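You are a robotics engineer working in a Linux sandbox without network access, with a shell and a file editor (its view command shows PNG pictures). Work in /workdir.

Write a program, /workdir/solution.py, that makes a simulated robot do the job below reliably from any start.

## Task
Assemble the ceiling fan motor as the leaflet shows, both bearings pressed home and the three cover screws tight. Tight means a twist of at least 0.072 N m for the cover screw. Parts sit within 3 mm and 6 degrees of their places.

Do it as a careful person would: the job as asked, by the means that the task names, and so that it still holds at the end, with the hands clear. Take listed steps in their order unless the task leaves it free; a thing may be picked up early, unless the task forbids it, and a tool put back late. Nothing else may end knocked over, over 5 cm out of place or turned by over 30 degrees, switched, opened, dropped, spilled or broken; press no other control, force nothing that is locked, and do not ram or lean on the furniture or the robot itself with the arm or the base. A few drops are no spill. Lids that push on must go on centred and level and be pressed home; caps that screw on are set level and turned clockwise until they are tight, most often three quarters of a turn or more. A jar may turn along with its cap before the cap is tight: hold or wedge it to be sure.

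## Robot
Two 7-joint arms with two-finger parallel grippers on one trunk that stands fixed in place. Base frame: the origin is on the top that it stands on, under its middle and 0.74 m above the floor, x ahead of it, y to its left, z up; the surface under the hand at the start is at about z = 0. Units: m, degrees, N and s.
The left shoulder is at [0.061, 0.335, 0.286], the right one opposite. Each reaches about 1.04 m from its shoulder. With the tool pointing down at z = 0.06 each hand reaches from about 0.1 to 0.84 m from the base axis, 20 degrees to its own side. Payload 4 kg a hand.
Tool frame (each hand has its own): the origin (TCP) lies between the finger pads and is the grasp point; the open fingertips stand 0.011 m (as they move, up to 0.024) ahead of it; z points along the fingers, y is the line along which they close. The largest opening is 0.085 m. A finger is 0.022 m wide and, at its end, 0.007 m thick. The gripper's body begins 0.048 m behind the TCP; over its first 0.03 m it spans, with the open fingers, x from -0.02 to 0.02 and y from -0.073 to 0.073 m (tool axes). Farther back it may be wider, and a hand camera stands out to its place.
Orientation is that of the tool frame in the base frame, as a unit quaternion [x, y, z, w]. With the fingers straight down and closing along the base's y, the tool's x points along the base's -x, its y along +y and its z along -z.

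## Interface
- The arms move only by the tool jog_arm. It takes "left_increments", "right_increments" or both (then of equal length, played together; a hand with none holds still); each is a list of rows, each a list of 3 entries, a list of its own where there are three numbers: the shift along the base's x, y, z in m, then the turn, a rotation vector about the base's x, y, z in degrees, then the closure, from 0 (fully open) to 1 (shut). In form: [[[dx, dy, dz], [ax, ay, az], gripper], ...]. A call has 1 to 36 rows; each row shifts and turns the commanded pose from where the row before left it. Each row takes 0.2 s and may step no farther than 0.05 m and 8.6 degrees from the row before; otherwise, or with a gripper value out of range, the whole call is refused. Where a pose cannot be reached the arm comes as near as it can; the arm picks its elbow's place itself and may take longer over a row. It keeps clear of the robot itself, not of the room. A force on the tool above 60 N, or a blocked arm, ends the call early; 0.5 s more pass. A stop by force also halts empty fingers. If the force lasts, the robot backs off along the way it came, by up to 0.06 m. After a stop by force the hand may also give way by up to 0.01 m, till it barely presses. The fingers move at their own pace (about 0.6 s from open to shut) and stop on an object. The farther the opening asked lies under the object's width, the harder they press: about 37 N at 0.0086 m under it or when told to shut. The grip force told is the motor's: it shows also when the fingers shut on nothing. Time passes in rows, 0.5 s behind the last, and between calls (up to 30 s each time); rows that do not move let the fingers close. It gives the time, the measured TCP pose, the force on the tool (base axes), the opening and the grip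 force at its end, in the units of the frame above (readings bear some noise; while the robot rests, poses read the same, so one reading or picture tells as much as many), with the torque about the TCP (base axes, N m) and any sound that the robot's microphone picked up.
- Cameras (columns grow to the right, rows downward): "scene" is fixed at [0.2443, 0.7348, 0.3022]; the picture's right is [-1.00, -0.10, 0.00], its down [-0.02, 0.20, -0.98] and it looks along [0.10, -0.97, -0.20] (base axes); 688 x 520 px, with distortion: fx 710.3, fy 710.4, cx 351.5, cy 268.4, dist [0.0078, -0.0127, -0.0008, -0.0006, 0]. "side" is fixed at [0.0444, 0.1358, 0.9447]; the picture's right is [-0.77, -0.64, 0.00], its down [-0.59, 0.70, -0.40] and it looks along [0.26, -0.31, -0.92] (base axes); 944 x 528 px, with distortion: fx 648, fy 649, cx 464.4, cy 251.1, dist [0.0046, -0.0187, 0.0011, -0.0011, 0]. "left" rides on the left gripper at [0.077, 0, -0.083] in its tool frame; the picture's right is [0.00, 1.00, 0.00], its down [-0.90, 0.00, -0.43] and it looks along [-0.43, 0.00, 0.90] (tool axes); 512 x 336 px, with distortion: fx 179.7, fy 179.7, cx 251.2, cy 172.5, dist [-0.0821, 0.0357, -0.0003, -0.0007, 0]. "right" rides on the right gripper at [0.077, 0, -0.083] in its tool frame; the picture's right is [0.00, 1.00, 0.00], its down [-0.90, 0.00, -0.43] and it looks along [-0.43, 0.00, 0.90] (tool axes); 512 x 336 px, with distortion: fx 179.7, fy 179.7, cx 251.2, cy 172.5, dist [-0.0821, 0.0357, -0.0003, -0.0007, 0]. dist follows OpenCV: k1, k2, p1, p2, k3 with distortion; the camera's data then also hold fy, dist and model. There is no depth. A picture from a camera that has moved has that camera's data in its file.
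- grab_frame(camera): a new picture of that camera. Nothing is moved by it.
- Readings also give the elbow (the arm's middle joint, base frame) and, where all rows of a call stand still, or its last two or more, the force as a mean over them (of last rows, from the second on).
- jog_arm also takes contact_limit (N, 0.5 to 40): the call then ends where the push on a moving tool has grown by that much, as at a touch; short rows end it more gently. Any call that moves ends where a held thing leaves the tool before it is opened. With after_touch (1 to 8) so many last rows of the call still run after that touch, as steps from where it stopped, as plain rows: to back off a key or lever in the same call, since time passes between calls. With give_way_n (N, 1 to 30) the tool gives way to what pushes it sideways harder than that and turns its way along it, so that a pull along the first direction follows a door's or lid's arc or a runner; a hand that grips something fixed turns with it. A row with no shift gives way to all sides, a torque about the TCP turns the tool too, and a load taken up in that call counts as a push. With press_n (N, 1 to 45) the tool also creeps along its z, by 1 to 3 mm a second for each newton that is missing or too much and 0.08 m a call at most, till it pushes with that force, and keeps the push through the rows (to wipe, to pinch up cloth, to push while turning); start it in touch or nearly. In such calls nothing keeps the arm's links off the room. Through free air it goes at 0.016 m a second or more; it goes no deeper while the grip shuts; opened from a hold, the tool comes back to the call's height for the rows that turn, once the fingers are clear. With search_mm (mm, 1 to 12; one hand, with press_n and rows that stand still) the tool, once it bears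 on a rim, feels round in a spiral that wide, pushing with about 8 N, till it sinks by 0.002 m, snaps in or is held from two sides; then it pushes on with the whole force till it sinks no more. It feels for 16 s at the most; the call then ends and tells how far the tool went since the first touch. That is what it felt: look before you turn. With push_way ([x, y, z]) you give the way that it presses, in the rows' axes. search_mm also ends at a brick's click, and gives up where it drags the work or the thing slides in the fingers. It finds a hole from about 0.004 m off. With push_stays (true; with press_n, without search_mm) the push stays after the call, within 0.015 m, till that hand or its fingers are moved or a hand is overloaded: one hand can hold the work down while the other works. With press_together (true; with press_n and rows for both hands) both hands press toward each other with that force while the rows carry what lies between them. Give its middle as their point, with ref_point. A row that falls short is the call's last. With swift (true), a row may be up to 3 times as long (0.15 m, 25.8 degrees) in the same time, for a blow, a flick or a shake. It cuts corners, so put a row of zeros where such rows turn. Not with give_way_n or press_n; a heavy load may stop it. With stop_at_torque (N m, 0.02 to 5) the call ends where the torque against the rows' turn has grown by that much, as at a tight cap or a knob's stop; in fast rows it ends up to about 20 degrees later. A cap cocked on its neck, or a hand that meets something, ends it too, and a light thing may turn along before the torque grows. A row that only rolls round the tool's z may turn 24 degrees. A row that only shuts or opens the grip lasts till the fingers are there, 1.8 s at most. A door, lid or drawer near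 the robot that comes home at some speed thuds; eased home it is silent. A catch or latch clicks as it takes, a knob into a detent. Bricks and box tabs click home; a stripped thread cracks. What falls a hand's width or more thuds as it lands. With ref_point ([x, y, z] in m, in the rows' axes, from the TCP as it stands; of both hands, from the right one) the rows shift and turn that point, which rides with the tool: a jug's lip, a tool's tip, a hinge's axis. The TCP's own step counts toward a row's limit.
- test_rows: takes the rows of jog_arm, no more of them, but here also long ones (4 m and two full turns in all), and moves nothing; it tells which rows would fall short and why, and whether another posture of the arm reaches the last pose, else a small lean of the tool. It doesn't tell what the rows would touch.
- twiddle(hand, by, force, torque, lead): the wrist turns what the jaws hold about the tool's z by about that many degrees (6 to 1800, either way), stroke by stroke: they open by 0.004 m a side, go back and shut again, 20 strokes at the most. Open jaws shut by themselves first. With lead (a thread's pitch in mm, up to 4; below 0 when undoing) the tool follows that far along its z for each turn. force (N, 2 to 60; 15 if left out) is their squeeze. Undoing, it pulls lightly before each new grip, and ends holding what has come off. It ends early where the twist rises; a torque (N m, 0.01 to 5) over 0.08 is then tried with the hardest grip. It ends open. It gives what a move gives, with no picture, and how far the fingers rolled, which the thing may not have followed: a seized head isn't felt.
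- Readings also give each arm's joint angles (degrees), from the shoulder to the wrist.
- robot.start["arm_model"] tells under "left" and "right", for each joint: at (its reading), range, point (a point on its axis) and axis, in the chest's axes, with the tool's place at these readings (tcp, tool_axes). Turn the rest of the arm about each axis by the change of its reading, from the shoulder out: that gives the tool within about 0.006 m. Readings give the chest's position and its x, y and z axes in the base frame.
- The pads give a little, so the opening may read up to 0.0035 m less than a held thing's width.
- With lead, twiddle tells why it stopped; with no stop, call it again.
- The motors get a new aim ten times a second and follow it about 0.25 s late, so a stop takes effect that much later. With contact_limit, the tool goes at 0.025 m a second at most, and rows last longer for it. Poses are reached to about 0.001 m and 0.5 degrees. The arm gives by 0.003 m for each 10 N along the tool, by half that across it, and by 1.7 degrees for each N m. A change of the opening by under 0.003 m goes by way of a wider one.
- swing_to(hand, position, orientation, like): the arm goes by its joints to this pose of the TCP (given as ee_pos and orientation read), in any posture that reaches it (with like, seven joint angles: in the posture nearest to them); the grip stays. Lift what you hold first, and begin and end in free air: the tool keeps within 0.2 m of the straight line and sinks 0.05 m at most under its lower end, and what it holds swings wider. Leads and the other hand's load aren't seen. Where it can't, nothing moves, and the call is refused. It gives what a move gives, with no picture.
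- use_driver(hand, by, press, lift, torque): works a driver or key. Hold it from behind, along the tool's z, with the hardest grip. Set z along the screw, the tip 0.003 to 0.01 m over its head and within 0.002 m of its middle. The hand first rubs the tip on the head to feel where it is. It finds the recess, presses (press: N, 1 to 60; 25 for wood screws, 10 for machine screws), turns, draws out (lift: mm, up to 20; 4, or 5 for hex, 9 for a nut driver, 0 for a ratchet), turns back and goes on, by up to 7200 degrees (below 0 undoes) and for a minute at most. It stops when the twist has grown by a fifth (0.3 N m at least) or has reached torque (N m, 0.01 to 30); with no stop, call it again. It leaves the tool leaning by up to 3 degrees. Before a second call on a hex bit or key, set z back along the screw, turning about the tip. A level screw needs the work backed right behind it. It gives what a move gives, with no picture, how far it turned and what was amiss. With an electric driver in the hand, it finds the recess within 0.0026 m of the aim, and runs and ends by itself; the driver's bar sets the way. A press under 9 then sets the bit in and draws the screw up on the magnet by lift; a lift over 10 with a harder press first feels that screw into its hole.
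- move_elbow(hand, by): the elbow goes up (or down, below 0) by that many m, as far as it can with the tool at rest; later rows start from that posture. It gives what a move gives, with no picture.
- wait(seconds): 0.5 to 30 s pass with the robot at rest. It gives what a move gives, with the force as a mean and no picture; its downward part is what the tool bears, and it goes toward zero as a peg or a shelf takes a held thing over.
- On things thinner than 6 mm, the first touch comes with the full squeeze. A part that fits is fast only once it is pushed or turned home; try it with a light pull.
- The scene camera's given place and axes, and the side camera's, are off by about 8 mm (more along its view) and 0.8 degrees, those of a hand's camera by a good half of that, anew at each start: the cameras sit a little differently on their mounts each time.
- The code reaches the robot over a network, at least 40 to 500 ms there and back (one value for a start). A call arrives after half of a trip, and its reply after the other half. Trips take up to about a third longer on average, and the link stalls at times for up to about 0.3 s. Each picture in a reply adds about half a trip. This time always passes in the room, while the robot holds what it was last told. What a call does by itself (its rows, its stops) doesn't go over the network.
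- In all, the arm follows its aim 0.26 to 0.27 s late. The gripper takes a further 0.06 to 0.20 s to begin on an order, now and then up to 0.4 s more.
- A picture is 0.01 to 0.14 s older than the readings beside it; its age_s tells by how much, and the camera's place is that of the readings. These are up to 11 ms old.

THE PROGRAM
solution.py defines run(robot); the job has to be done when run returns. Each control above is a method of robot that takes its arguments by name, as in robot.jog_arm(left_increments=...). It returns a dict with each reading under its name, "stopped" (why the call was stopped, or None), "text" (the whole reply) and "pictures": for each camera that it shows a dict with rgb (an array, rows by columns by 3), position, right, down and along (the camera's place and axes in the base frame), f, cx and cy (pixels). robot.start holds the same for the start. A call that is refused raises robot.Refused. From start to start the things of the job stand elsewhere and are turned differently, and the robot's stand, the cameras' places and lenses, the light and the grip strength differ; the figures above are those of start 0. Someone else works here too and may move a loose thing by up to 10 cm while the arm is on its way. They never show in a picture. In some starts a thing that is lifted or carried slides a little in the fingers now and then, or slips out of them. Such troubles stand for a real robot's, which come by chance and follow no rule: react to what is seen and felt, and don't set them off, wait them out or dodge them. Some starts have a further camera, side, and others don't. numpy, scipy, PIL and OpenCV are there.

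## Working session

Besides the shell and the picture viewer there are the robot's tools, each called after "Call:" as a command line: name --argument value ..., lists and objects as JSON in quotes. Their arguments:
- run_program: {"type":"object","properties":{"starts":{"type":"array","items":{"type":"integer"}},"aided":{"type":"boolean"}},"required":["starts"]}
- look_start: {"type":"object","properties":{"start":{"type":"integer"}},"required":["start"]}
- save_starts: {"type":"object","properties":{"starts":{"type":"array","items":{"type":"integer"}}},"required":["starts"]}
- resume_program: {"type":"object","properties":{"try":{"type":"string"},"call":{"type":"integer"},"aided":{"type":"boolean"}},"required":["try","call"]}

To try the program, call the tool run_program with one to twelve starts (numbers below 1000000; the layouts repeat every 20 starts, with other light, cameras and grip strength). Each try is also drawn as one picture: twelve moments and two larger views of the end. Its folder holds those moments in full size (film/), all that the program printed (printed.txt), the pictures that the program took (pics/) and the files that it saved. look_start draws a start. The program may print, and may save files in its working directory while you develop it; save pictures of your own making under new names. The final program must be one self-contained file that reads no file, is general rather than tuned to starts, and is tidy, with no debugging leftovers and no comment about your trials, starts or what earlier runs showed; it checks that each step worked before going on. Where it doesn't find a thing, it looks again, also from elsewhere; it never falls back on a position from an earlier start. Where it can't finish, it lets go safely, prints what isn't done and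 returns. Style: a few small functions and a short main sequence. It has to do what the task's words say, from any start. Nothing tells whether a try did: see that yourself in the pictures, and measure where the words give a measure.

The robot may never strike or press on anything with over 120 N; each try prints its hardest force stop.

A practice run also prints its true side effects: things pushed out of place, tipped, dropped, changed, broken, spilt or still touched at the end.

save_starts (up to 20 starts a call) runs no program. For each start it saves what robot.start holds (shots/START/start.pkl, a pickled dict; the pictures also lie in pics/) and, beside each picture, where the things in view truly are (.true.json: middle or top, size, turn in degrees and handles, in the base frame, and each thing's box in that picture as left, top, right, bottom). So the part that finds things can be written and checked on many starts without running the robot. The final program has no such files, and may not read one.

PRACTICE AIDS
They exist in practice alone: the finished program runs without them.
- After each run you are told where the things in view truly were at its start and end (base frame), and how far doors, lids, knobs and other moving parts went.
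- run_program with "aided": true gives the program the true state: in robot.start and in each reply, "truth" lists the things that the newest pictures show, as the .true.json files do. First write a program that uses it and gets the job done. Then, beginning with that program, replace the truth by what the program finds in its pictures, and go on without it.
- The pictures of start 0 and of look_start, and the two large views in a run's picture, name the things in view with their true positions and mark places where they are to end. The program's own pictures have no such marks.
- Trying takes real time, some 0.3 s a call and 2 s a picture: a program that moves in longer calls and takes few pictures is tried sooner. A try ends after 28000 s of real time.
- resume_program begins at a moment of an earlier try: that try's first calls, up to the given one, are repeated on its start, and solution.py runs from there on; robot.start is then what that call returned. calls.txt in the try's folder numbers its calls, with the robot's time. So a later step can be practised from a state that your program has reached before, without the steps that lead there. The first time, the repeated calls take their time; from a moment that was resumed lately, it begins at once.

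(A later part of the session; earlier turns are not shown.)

View /workdir/v/a.png

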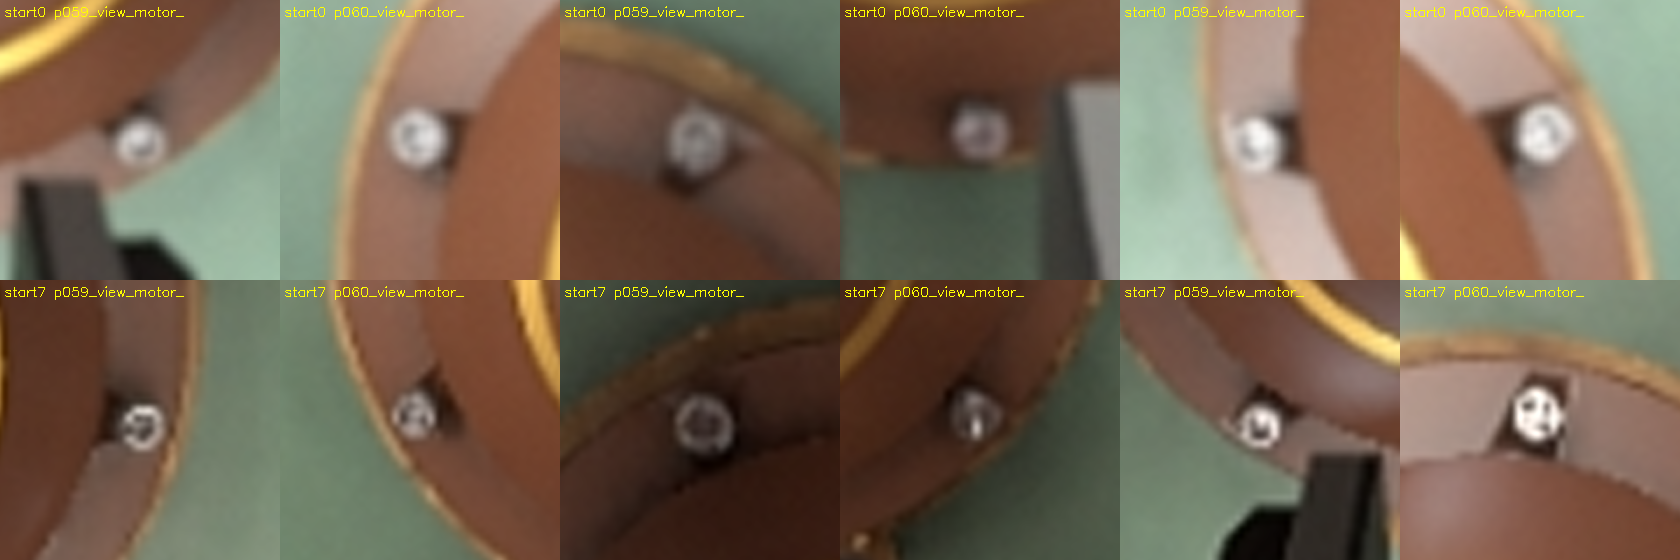

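```bash
cd /workdir && ls && wc -l src/*.py && cat mk.sh && cat src/motion.py
```

```text
M.pkl
a1.py
a2.py
a3.py
a4.py
ba0.py
c1.py
d1.py
dj.py
dv.py
dvs.py
h1.py
h2.py
lg.sh
lib0.py
lint.py
m0.pkl
mk.sh
mv.py
old
pics
runs
rv.py
s1.py
s2.py
s3.py
s4.py
sh.py
shots
solution.py
src
start0
t1.py
t10.py
t11.py
t12.py
t13.py
t14.py
t15.py
t16.py
t17.py
t18.py
t19.py
t2.py
t20.py
t3.py
t4.py
t5.py
t6.py
t7.py
t8.py
t9.py
tab.py
v
vw.py
zm.py
  191 src/cell.py
   74 src/collect.py
  122 src/dev.py
  203 src/job.py
   48 src/main.py
    7 src/main_dev.py
   12 src/main_reach.py
   34 src/main_x.py
  241 src/motion.py
  145 src/parts.py
  133 src/screws.py
  180 src/vision.py
   52 src/vision0.py
 1442 total
#!/bin/sh
cd /workdir; cat src/motion.py src/vision.py src/parts.py src/cell.py src/job.py src/screws.py src/main.py > solution.py
[ "$1" = final ] || cat src/dev.py src/${1:-main_dev}.py >> solution.py
cd /tmp && python -c "import sys; sys.path.insert(0,'/workdir'); import solution" && python -m pyflakes /workdir/solution.py 2>/dev/null; wc -l /workdir/solution.py
from contextlib import suppress
from dataclasses import dataclass
from functools import partial

import cv2
import numpy as np
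from scipy.ndimage import gaussian_filter, gaussian_filter1d
from scipy.optimize import least_squares
from scipy.spatial.transform import Rotation as Rot

UP = np.array([0.0, 0.0, 1.0])
FLIP = Rot.from_euler('x', 180, degrees=True)
FULL_OPENING = 0.085
UPPER_ARM, FOREARM, WRIST_BEHIND_TCP = 0.415, 0.314, 0.31
WRIST_REACH = (0.252, 0.715)


class Trouble(Exception):
    """A step did not work."""


def turn(axis, degrees):
    return Rot.from_euler(axis, degrees, degrees=True)


def wrap(angle, period=360):
    return (angle + period / 2) % period - period / 2


def bearing_of(vector):
    return np.degrees(np.arctan2(vector[1], vector[0]))


def toward(degrees):
    return np.array([np.cos(np.radians(degrees)), np.sin(np.radians(degrees)), 0.0])


def at_height(point, z):
    return np.array([point[0], point[1], z])


def facing(heading, lean=0.0):
    """Fingers down, the camera on the side of heading, the fingertips leaning to that side."""
    return turn('z', heading) * turn('y', -lean) * FLIP


def tipped_to(axis):
    """The shortest turn that takes the vertical to axis."""
    axis = axis / np.linalg.norm(axis)
    return Rot.from_quat([*np.cross(UP, axis), 1 + axis[2]])


def tilt_of(rot):
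    return np.degrees(np.arccos(min(1, abs(rot.apply(UP)[2]))))


def distance(a, b):
    return np.hypot(a[0] - b[0], a[1] - b[1])


def heading_of(rot):
    quat = (rot * FLIP).as_quat()
    return wrap(2 * np.degrees(np.arctan2(quat[2], quat[3])))


def straight(start, end, rot):
    return [(pos, rot) for pos in np.linspace(start, end, int(np.linalg.norm(end - start) / 0.045) + 2)[1:]]


def fingertip(opening):
    """How far the fingertips stand ahead of the TCP."""
    return np.interp(opening, [0, 0.013, 0.032, 0.043, 0.06, 0.085], [0.0239, 0.0243, 0.0237, 0.0223, 0.0189, 0.011])


def hand_balls(opening):
    """The hand as balls (x, y, z, radius) in the tool frame."""
    balls = [(0, 0, -0.068, 0.021), (0, 0, -0.11, 0.04), (0.08, 0, -0.09, 0.022), (-0.045, 0, -0.115, 0.028)]
    balls += [(0, 0, z, 0.047) for z in (-0.16, -0.22, -0.29)]
    for side in (-1, 1):
        finger = side * (opening / 2 + 0.004)
        balls += [(x, finger, fingertip(opening) - 0.006, 0.006) for x in (-0.005, 0.005)]
        balls += [(0, finger + side * 0.004, -0.005, 0.012), (0, side * (0.03 + opening / 4), -0.035, 0.017),
                  (0, side * 0.03, -0.068, 0.021), (0, side * 0.052, -0.065, 0.021), (0.06, side * 0.025, -0.16, 0.03)]
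    return np.array(balls)


def clearance(pos, rot, balls, posts):
    """The least gap between balls that ride on the tool and upright posts (x, y, radius, top)."""
    middles = pos + rot.apply(balls[:, :3])
    beside = np.linalg.norm(middles[:, None, :2] - posts[:, :2], axis=2) - posts[:, 2]
    above = middles[:, None, 2] - posts[:, 3]
    return (np.hypot(np.maximum(beside, 0), np.maximum(above, 0)) - balls[:, 3:]).min()


class Arm:
    def __init__(self, robot, side):
        self.robot, self.side, self.reading = robot, side, robot.start
        model = robot.start['arm_model'][side]
        self.shoulder = np.add(model['point'][1], robot.start['chest position'])
        self.roll_sign = -np.sign(np.dot(model['axis'][6], model['tool_axes'][2]))
        self.opening = FULL_OPENING
        self.obstacles = {'trunk': [[0, 0, 0.075, 0.12], [0, 0.02, 0.04, 0.5]]}
        self.load = np.zeros((0, 4))
        self.variation = 0

    @property
    def pos(self):
        return np.array(self.reading[self.side + '_ee_pos'])

    @property
    def rot(self):
        return Rot.from_quat(self.reading[self.side + '_orientation'])

    @property
    def width(self):
        return self.reading[self.side + '_grip_width']

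    def posts(self, without=None):
        return np.vstack([posts for thing, posts in self.obstacles.items() if thing != without])

    def azimuth(self, point):
        return bearing_of(np.subtract(point[:2], self.shoulder[:2]))

    def balls(self, opening=None):
        return np.vstack([hand_balls(self.width if opening is None else opening), self.load])

    def rows(self, poses, step=0.045, swivel=8.0):
        rows, pos, rot = [], self.pos, self.rot
        for next_pos, next_rot in poses:
            shift, spin = next_pos - pos, (next_rot * rot.inv()).as_rotvec(degrees=True)
            count = int(np.ceil(max(np.linalg.norm(shift) / step, np.linalg.norm(spin) / swivel, 1e-9)))
            rows += [[(shift / count).tolist(), (spin / count).tolist(), 1 - self.opening / FULL_OPENING]] * count
            pos, rot = next_pos, next_rot
        return rows

    def play(self, rows, **options):
        """Runs rows; gives the reason for an early stop, if any."""
        for first in range(0, len(rows), 36):
            self.reading = self.robot.jog_arm(**{self.side + '_increments': rows[first:first + 36]}, **options)
            if self.reading['stopped']:
                break
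        return self.reading['stopped']

    def move(self, pos, rot=None, step=0.045, **options):
        return self.play(self.rows([(pos, self.rot if rot is None else rot)], step), **options)

    def rest(self, count=2, **options):
        return self.play(self.rows([(self.pos, self.rot)]) * count, **options)

    def fingers(self, opening):
        """Opens or shuts the fingers and waits till they stand."""
        self.opening = opening
        self.rest(3)
        for _ in range(4):
            before = self.width
            self.rest(1)
            if abs(self.width - before) < 0.0002:
                break

    def settle(self, pos, rot, tolerance=0.0004):
        self.move(pos, rot, 0.02)
        for _ in range(4):
            if np.linalg.norm((pos - self.pos) * [1, 1, 0.5]) > tolerance:
                self.move(self.pos + 0.8 * (pos - self.pos))

    def within_reach(self, pos, rot, easy=False):
        """The nearest place at this height that the wrist reaches; with easy, without the upper arm leaning back."""
        wrist = pos - WRIST_BEHIND_TCP * rot.apply(UP) - self.shoulder
        near, far = np.sqrt(np.maximum(np.square(WRIST_REACH) - wrist[2] ** 2, 0))
        if easy:
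            near = max(near, 0.07 + np.sqrt(max(FOREARM ** 2 - (wrist[2] - UPPER_ARM) ** 2, 0)))
        out = np.hypot(*wrist[:2])
        return pos + (np.clip(out, near, far) / out - 1) * at_height(wrist, 0)

    def arc(self, pos, rot, height):
        """Poses that lead up to height, round the shoulder, and down to the goal, the wrist roll within its range."""
        def polar(p, r, roll):
            heading, azimuth = heading_of(r), self.azimuth(p)
            tilt = (turn('z', -heading) * r * FLIP).as_rotvec(degrees=True)
            return np.r_[distance(p, self.shoulder), azimuth, p[2], roll + wrap(heading - azimuth - roll), tilt]

        start = polar(self.pos, self.rot, self.roll_sign * self.reading[self.side + '_joint angles'][6])
        goal = polar(pos, rot, 0)
        keys = [start, start.copy(), goal.copy(), goal]
        keys[1][2], keys[2][2] = max(height, start[2]), max(height, goal[2])
        poses = [(self.pos, self.rot)]
        for a, b in zip(keys, keys[1:]):
            d = b - a
            length = np.linalg.norm([d[0], np.radians(d[1]) * max(a[0], b[0]), d[2]])
            count = int(np.ceil(max(length / 0.04, np.linalg.norm([d[1] + d[3], *d[4:]]) / 7.5)))
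            for q in np.linspace(a, b, count + 1)[1:]:
                r = turn('z', q[1] + q[3]) * Rot.from_rotvec(q[4:], degrees=True) * FLIP
                p = self.within_reach(at_height(self.shoulder, q[2]) + q[0] * toward(q[1]), r, easy=abs(d[1]) > 15)
                poses += straight(poses[-1][0], p, r)
        return poses[1:] + straight(poses[-1][0], pos, rot)

    def route(self, pos, rot):
        """The lowest arc that passes over what stands on the table."""
        balls, posts = self.balls(), self.posts()
        wanted = min(0.025, clearance(self.pos, self.rot, balls, posts), clearance(pos, rot, balls, posts))
        for height in np.arange(0.09, 0.36, 0.03):
            poses = self.arc(pos, rot, height)
            if min(clearance(p, r, balls, posts) for p, r in poses) >= wanted - 0.002:
                break
        return poses

    def can_follow(self, poses):
        rows = self.rows(poses[::-1][::len(poses) // 30 + 1][::-1], step=1, swivel=90)
        return 'every row is in reach' in self.robot.test_rows(**{self.side + '_increments': rows})['text']

    def travel(self, pos, rot):
        pos = self.within_reach(pos, rot)
        for _ in range(2):
            stopped = self.play(self.rows(self.route(pos, rot)))
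            if stopped:
                raise Trouble(stopped)
            if np.linalg.norm(self.pos - pos) < 0.012 and (self.rot * rot.inv()).magnitude() < 0.05:
                return
            self.raise_elbow()
        raise Trouble('the arm falls short')

    def raise_elbow(self):
        try:
            self.reading = self.robot.move_elbow(hand=self.side, by=0.2)
        except self.robot.Refused:
            pass

    def choose(self, options, opening=None, rise=0.0, without=None):
        """The best of the options (cost, pos, rot) that can be reached from rise above, with room for the hand."""
        balls, posts, ranked = self.balls(opening), self.posts(without), []
        for cost, pos, rot in options:
            if np.linalg.norm(self.within_reach(pos, rot) - pos) < 1e-4:
                gap = min(clearance(pos + UP * z, rot, balls, posts) for z in {0, rise / 2, rise})
                roll = wrap(heading_of(rot) - self.azimuth(pos))
                cost += abs(roll - self.variation) / 30 + max(0, abs(roll) - 120) / 2
                cost += 150 * distance(self.within_reach(pos, rot, easy=True), pos)
                ranked.append((cost + 1500 * max(0, 0.012 - gap) + 100 * max(0, 0.04 - gap), pos, rot))
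        for _, pos, rot in sorted(ranked, key=lambda option: option[0])[:40]:
            if self.can_follow(self.route(self.within_reach(pos + UP * rise, rot), rot) + [(pos, rot)]):
                return pos, rot
        raise Trouble('no pose of the hand reaches it')
```

```bash
cd /workdir && cat src/vision.py src/parts.py
```

```text
CAMERA_IN_TOOL = np.array([0.077, 0.0, -0.083])
CAMERA_AXES = turn('y', -25.5) * turn('z', 90)
LEVEL = Rot.identity()
LIGHTER, REDDER = np.array([1.0, 0, 0]), np.array([0, 1.0, -0.4])


def ramp(value, low, high):
    return np.clip((value - low) / (high - low), 0, 1)


def colour_classes(image):
    """For each kind of surface, how much each pixel looks like it."""
    red, green, blue = np.moveaxis(cv2.GaussianBlur(image, (0, 0), 0.6), -1, 0)
    greenness = (green - np.maximum(red, blue)) / (green + 10)
    warmth, hue = (red - blue) / (red + 10), (green - blue) / np.maximum(red - blue, 1)
    table = ramp(greenness, 0.015, 0.07)
    ruddy = ramp(-greenness, 0.12, 0.28) * ramp(-hue, -0.5, -0.42)
    grey = (1 - table) * ramp(greenness, -0.26, -0.16)
    warm = ramp(warmth, 0.28, 0.44)
    return dict(table=table, thing=1 - table, grey=grey, coloured=1 - grey, ruddy=ruddy, other=1 - ruddy,
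                warm=warm, steel=(1 - warm) * (1 - table), wood=ramp(warmth, 0.25, 0.4) * ramp(hue, 0.42, 0.5),
                yellow=ramp(warmth, 0.62, 0.74) * ramp(hue, 0.48, 0.56))


class View:
    """A picture of the hand camera. mount is the camera's true place and turn relative to its given ones."""

    def __init__(self, picture, opening, mount):
        self.image = picture['rgb'].astype(np.float32)
        self.classes = colour_classes(self.image)
        self.tones = self.image @ np.float32([[0.33, 1.2, 0], [0.34, -1.2, 0.8], [0.33, 0, -0.8]])
        self.given_pos = np.array(picture['position'])
        self.given_rot = Rot.from_matrix(np.array([picture['right'], picture['down'], picture['along']]).T)
        self.tool_rot = self.given_rot * CAMERA_AXES.inv()
        self.tool_pos = self.given_pos - self.tool_rot.apply(CAMERA_IN_TOOL)
        self.focal = np.array([picture['f'], picture.get('fy', picture['f'])])
        self.middle = np.array([picture['cx'], picture['cy']])
        self.lens = picture.get('dist', np.zeros(5))
        self.opening, self.mount = opening, mount

    @property
    def eye(self):
        return self.given_pos + self.given_rot.apply(self.mount[:3])

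    def project(self, points):
        local = (points - self.eye) @ (self.given_rot * Rot.from_rotvec(self.mount[3:])).as_matrix()
        depth = np.maximum(local[..., 2], 1e-3)
        x, y = local[..., 0] / depth, local[..., 1] / depth
        k1, k2, p1, p2 = self.lens[:4]
        r2 = x * x + y * y
        gain = 1 + r2 * (k1 + k2 * r2)
        return self.middle + self.focal * np.stack([x * gain + 2 * p1 * x * y + p2 * (r2 + 2 * x * x),
                                                    y * gain + 2 * p2 * x * y + p1 * (r2 + 2 * y * y)], -1)

    def shows(self, points, margin=0.002):
        """Which points lie in the picture and not behind the fingers."""
        pixels = self.project(points)
        seen = np.all((pixels > 3) & (pixels < np.array(self.image.shape[1::-1]) - 4), -1)
        eye, local = ((p - self.tool_pos) @ self.tool_rot.as_matrix() for p in (self.eye, points))
        for face in (0.011, 0.0, -0.011):
            share = (eye[0] - face) / np.maximum(eye[0] - local[..., 0], 1e-6)
            side = abs(eye[1] + share * (local[..., 1] - eye[1])) - self.opening / 2
            back = fingertip(self.opening) + margin - eye[2] - share * (local[..., 2] - eye[2])
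            finger = (back > 0) & (side > -margin) & (side < 0.009 + margin + 0.6 * back)
            seen &= ~((share < 1) & (finger | (back > 0.058)))
        return seen

    def sample(self, image, pixels):
        pixels = np.clip(pixels, -1e3, 1e4).astype(np.float32)
        return cv2.remap(image, pixels[..., 0], pixels[..., 1], cv2.INTER_CUBIC, borderMode=cv2.BORDER_REPLICATE)


def grid(middle, half, step):
    """Level points round middle, rows along x and columns along y."""
    offsets = np.arange(-round(half / step), round(half / step) + 1) * step
    return middle + np.stack(np.meshgrid(offsets, offsets, [0.0], indexing='ij'), -1)[:, :, 0]


def lightness(view, points):
    return np.log(np.maximum(view.sample(view.tones, view.project(points))[..., 0], 0) + 5)


def band_scores(views, bands, points):
    """At each grid point, how well the rings (inner, outer, height, kind of surface) round it match the pictures."""
    step = points[1, 0, 0] - points[0, 0, 0]
    product = 1.0
    for inner, outer, height, kind in bands:
        radius = np.linalg.norm(grid(np.zeros(3), outer + step, step), axis=-1)
        kernel = np.float32(ramp(radius, inner - step / 2, inner + step / 2) * ramp(-radius, -outer - step / 2, -outer + step / 2))
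        match = weight = 0.0
        for view in views:
            raised = points + UP * height
            seen = view.shows(raised, 0.004) * ramp((view.eye[2] - raised[..., 2]) / np.linalg.norm(raised - view.eye, axis=-1), 0.4, 0.8) ** 2
            match, weight = match + seen * view.sample(view.classes[kind], view.project(raised)), weight + seen
        match, weight = (cv2.filter2D(np.float32(m), -1, kernel / kernel.sum(), borderType=cv2.BORDER_CONSTANT) for m in (match, weight))
        share = np.clip(match, 0, None) / np.maximum(weight, 0.25)
        product = product * (0.25 + 0.75 * share if kind == 'table' else share)
    return product


def peaks(scores, points, apart, count):
    """The best places as (score, point), none within apart of a better one."""
    scores, found = scores.copy(), []
    for _ in range(count):
        best = np.unravel_index(scores.argmax(), scores.shape)
        found.append((scores[best], points[best]))
        scores[np.linalg.norm(points - points[best], axis=-1) < apart] = -np.inf
    return found


def circle_points(radius, height, count):
    angles = np.linspace(0, 2 * np.pi, count, endpoint=False)
    return np.stack([radius * np.cos(angles), radius * np.sin(angles), np.full(count, height)], -1)


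def find_edges(view, pos, rot, circle, reach):
    """Follows a circle of a part; gives its points, the edges found near them, their normals and strengths.

    A circle is (radius, height, change), change being how the colour goes on crossing it outward, or None for any way.
    """
    radius, height, change = circle
    local = circle_points(radius, height, int(np.clip(radius * 2400, 32, 120)))
    world = pos + rot.apply(local)
    pixels = view.project(world)
    along = np.roll(pixels, -1, 0) - np.roll(pixels, 1, 0)
    along /= np.linalg.norm(along, axis=1, keepdims=True) + 1e-9
    across = along[:, ::-1] * [-1, 1]
    offsets = np.arange(-reach - 0.5, reach + 0.51, 0.25)
    lines = pixels[:, None] + across[:, None] * offsets[:, None]
    profile = sum(view.sample(view.tones, lines + along[:, None] * shift) for shift in (-0.7, 0, 0.7)) / 3
    slope = profile[:, 4:] - profile[:, :-4]
    slope = np.linalg.norm(slope, axis=-1) if change is None else slope @ change
    best, each = slope.argmax(1), np.arange(len(slope))
    keep = (best > 0) & (best < slope.shape[1] - 1) & view.shows(world)
    best = np.clip(best, 1, slope.shape[1] - 2)
    before, peak, after = (slope[each, best + i] for i in (-1, 0, 1))
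    where = offsets[best + 2] + 0.125 * (before - after) / np.minimum(before - 2 * peak + after, -1e-6)
    keep &= peak > 3
    return local[keep], (pixels + across * where[:, None])[keep], across[keep], ramp(peak[keep], 0, 16)


def fit_circles(views, circles, pos, rot, play, reaches=(3, 2, 1.5), mount_play=0.0):
    """Moves a part till its circles lie on edges in the views; gives its place, its turn and the share of points that fit.

    play holds the expected error of the first guess along each free way, as rows of shift and turn.
    With mount_play the camera's mount is fitted too.
    """
    play, mount = np.atleast_2d(play), views[0].mount
    first_mount, values = mount.copy(), np.zeros(len(play) + (6 if mount_play else 0))

    def place(values):
        if mount_play:
            mount[:] = first_mount + values[-6:] * mount_play * np.repeat([1, 2], 3)
        change = values[:len(play)] @ play
        return pos + change[:3], Rot.from_rotvec(change[3:]) * rot

    def misses(values):
        p, r = place(values)
        return np.concatenate([np.sum((view.project(p + r.apply(local)) - edge) * normal, 1) for view, (local, edge, normal, _) in marks])

    for reach in reaches:
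        marks = [(view, [np.concatenate(column) for column in zip(*(find_edges(view, *place(values), c, reach) for c in circles))])
                 for view in views]
        strength = np.concatenate([mark[3] for _, mark in marks])
        if len(strength) < 8:
            return pos, rot, 0.0
        scale = reach / 4
        values = least_squares(lambda v: np.r_[np.sqrt(strength) * np.arctan(misses(v) / scale) * scale / 0.5, v], values, max_nfev=12).x
    p, r = place(values)
    possible = sum(view.shows(p + r.apply(circle_points(c[0], c[1], int(np.clip(c[0] * 2400, 32, 120))))).sum()
                   for view in views for c in circles)
    return p, r, np.sum(strength * (abs(misses(values)) < 0.6)) / max(possible, 1)


def slack(shift, rise=0.0, tilt=0.0):
    """Play of a part that stands on something: sideways, up and down, and in its tilt."""
    rows = np.diag([shift, shift, rise, np.radians(tilt), np.radians(tilt), 0])
    return rows[rows.any(1)]


@dataclass(eq=False)
class Part:
    """A round part: how it looks (bands, circles), how it is held (width to aside) and how it goes in (entry to push).

    Heights on the part are counted from its foot; entry, inside and seat are heights of that foot over the table.
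    """
    name: str
    radius: float
    height: float
    bands: list
    circles: list
    width: float = 0.0
    opening: float = 0.0
    pinch: float = 0.0
    aside: float = 0.0
    entry: float = 0.0
    inside: float = 0.0
    seat: float = 0.0
    push: float = 10.0

    @property
    def small(self):
        return self.bands is SMALL_BANDS


SMALL_BANDS = [(0.008, 0.015, 0.009, 'thing'), (0.024, 0.036, 0.003, 'table'), (0.024, 0.03, 0.003, 'table')]
LOWER = Part('lower cover', 0.1, 0.036,
             [(0, 0.044, 0.005, 'grey'), (0.066, 0.081, 0.036, 'grey'), (0.085, 0.094, 0.022, 'wood'), (0.112, 0.13, 0, 'table')],
             [(0.0831, 0.0356, None), (0.0463, 0.005, None), (0.0657, 0.0342, None), (0.0569, 0.027, None)])
BLACK = Part('small black bearing', 0.016, 0.01, SMALL_BANDS,
             [(0.0135, 0.01, LIGHTER), (0.0085, 0.01, -LIGHTER), (0.0161, 0.0097, -2 * REDDER), (0.0059, 0.0097, 2 * REDDER)],
             width=0.032, opening=0.052, pinch=0.0045, entry=0.014, inside=0.012, seat=0.008)
RING = Part('rotor ring', 0.064, 0.018, [(0.053, 0.062, 0.017, 'grey'), (0, 0.038, 0, 'table'), (0.074, 0.09, 0, 'table')],
            [(0.0639, 0.0168, -2 * REDDER - 0.3 * LIGHTER), (0.0513, 0.0166, 2 * REDDER + 0.3 * LIGHTER)],
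            width=0.0137, opening=0.032, pinch=0.005, aside=0.0575, entry=0.036, inside=0.034, seat=0.027)
STATOR = Part('stator', 0.05, 0.115,
              [(0.024, 0.043, 0.04, 'ruddy'), (0, 0.016, 0.04, 'other'), (0.052, 0.064, 0.036, 'other'), (0.075, 0.09, 0, 'table')],
              [(0.046, 0.0385, -REDDER), (0.023, 0.0379, REDDER), (0.0501, 0.0337, None), (0.0073, 0.1146, None)],
              width=0.015, opening=0.045, pinch=0.08, entry=0.03, inside=0.013, seat=0.009)
RED = Part('large red bearing', 0.0175, 0.011, SMALL_BANDS, [(0.015, 0.011, -REDDER), (0.0099, 0.011, REDDER)],
           width=0.035, opening=0.055, pinch=0.002, entry=0.124, inside=0.06, seat=0.054)
UPPER = Part('upper cover', 0.084, 0.042, [(0.024, 0.064, 0.018, 'ruddy'), (0.066, 0.082, 0.005, 'thing'), (0.092, 0.108, 0, 'table')],
             [(0.0846, 0.0038, -REDDER), (0.0421, 0.0223, LIGHTER), (0.0466, 0.0215, -LIGHTER), (0.0083, 0.0416, LIGHTER)],
             width=0.043, opening=0.066, pinch=0.028, entry=0.096, inside=0.039, seat=0.036)
SEAL = Part('dust seal', 0.016, 0.01, SMALL_BANDS, [(0.0158, 0.0097, None), (0.008, 0.0097, LIGHTER + REDDER)],
            width=0.032, opening=0.052, pinch=0.002, entry=0.124, inside=0.082, seat=0.078)
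SCREW = Part('screw', 0.0045, 0.016, [(0, 0.0035, 0.014, 'steel'), (0.0062, 0.009, 0.011, 'warm')],
             [(0.0042, 0.014, np.array([0, 1.0, 1.0]))], width=0.009, opening=0.022, entry=0.0405, inside=0.0385, seat=0.035, push=3.5)
DRIVER = Part('screwdriver', 0.014, 0.157, [(0, 0.009, z, 'yellow') for z in (0.095, 0.125, 0.152)], [],
              width=0.026, opening=0.05, pinch=0.107, entry=0.041, inside=0.012, seat=0.004)
HOLE_CIRCLE, SHAFT_TOP, WORK_RADIUS = 0.0745, 0.124, 0.46
BLOCK_AWAY, BLOCK_TOP, SLOTS, SLOT_DEPTH = 0.145, 0.041, (0.045, 0.015, -0.015), 0.008


def sightings(views, part, middle, half, step, count=4):
    """The likeliest places of a part within half of middle, on the level of middle."""
    points = grid(middle, half + max(band[1] for band in part.bands), step)
    scores = band_scores(views, part.bands, points) * (np.linalg.norm(points - middle, axis=-1) < half)
    return [pos for score, pos in peaks(scores, points, 1.8 * part.radius, count) if score > (0.3 if part.radius < 0.02 and part is not DRIVER else 0.1)]


def small_kind(view, pos):
    """Tells the two bearings and the seal apart by their faces."""
    def mean(image, radius, height):
        return view.sample(image, view.project(pos + circle_points(radius, height, 40))[None]).mean()

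    if mean(view.classes['ruddy'], 0.0125, 0.011) > 0.35:
        return RED
    light = view.tones[..., 0].copy()
    round_it = mean(light, 0.026, 0) * mean(light, 0.0143, 0.01) * mean(light, 0.0068, 0.01)
    return BLACK if mean(light, 0.011, 0.01) ** 3 < 0.85 * round_it else SEAL


def stator_pose(views, pos):
    """The stator may lean on its stub: its coils give a first guess, the end of its shaft a better one."""
    height = 0.039
    circles = [(radius, z - height, change) for radius, z, change in STATOR.circles]
    coils, rot, _ = fit_circles(views, circles[:2], pos + UP * height, LEVEL, slack(0.004, 0.006, 12), (6, 5, 4))
    coils, rot, _ = fit_circles(views, circles[:3], coils, rot, slack(0.002, 0.002, 5), (3, 2, 2))
    length = STATOR.height - height
    ends = grid(coils + length * rot.apply(UP), 0.021, 0.001)
    ends[..., 2] = coils[2] + np.sqrt(np.maximum(length ** 2 - np.sum((ends - coils)[..., :2] ** 2, -1), 0))
    scores = band_scores(views, [(0, 0.006, 0, 'grey'), (0.009, 0.012, 0, 'coloured')], ends)[13:-13, 13:-13]
    score, end = peaks(scores, ends[13:-13, 13:-13], 0.006, 1)[0]
    coils, rot, quality = fit_circles(views, circles, coils, tipped_to(end - coils) if score > 0.3 else rot, slack(0.002, 0.002, 2))
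    return coils - height * rot.apply(UP), rot, quality


def measure(views, part, guess, half):
    """The place and turn of a part that lies on the table within half of guess, or None."""
    for pos in sightings(views, part, at_height(guess, 0), half, 0.001 if part.small else 0.002):
        if part is STATOR:
            pos, rot, quality = stator_pose(views, pos)
        elif part.small and small_kind(views[0], pos) is not part:
            continue
        else:
            pos, rot, quality = fit_circles(views, part.circles, pos, LEVEL, slack(0.003), (6, 4, 3, 2, 1.5)[part.small:])
        if quality > 0.28:
            return pos, rot


def hole_angle(views, pos, rot, height, tone):
    """The bearing of one of a cover's three screw holes, which show as dips of tone along their circle."""
    points = np.stack([pos + rot.apply(circle_points(HOLE_CIRCLE + d, height, 3600)) for d in (-0.001, 0, 0.001)])
    dips = counts = 0
    for view in views:
        level = np.log(np.maximum(view.sample(view.tones, view.project(points)) @ tone, 0).mean(0) + 10)
        seen = gaussian_filter1d(1.0 * view.shows(points[1]), 40, mode='wrap') > 0.98
        dips = dips + seen * (gaussian_filter1d(level, 40, mode='wrap') - gaussian_filter1d(level, 13, mode='wrap'))
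        counts = counts + seen
    dips = dips / np.maximum(counts, 1)
    best = np.sqrt(np.maximum(dips, 0)).reshape(3, -1).sum(0).argmax()
    near = (best + np.arange(-20, 21) + 1200 * np.arange(3)[:, None]) % 3600
    clear = (counts[near].min(1) > 0) & (dips[near].max(1) > 0.05)
    if not clear.any():
        raise Trouble('the screw holes do not show')
    return (best - 20 + dips[near].argmax(1)[clear].mean()) / 10


def fit_holder(view, slots):
    """The screwdriver's hole in the block, in line with the three empty screw holes that lie near slots."""
    found = []
    for slot in slots:
        points = grid(slot, 0.016, 0.00025)
        light = lightness(view, points)
        dark = gaussian_filter(light, 12) - gaussian_filter(light, 5)
        found.append(peaks(dark * (np.linalg.norm(points - slot, axis=-1) < 0.01), points, 0, 1)[0][1])
    first, middle, last = found
    if abs(distance(first, last) - 0.06) > 0.002 or distance(first + last, 2 * middle) > 0.002:
        raise Trouble('the holes in the block do not show')
    return np.mean(found, 0) + 0.063 * toward(bearing_of(last - first))


def fit_tip(view, reach):
    """The screwdriver's tip in the tool frame, where its dark end stands out against the wood of the block."""
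    points = grid(UP * reach, 0.018, 0.0005)
    light = gaussian_filter(lightness(view, view.tool_pos + points @ view.tool_rot.as_matrix().T), (1.5, 2.5))
    edge = np.roll(light, -2, 0) - np.roll(light, 2, 0)
    edge -= np.maximum(np.roll(edge, 12, 1), np.roll(edge, -12, 1))
    strength, end = peaks(edge[12:-12, 30:-30], points[12:-12, 30:-30], 0, 1)[0]
    if strength < 0.04:
        raise Trouble('the tip of the screwdriver does not show')
    return end - [0.001, 0, 0]
```

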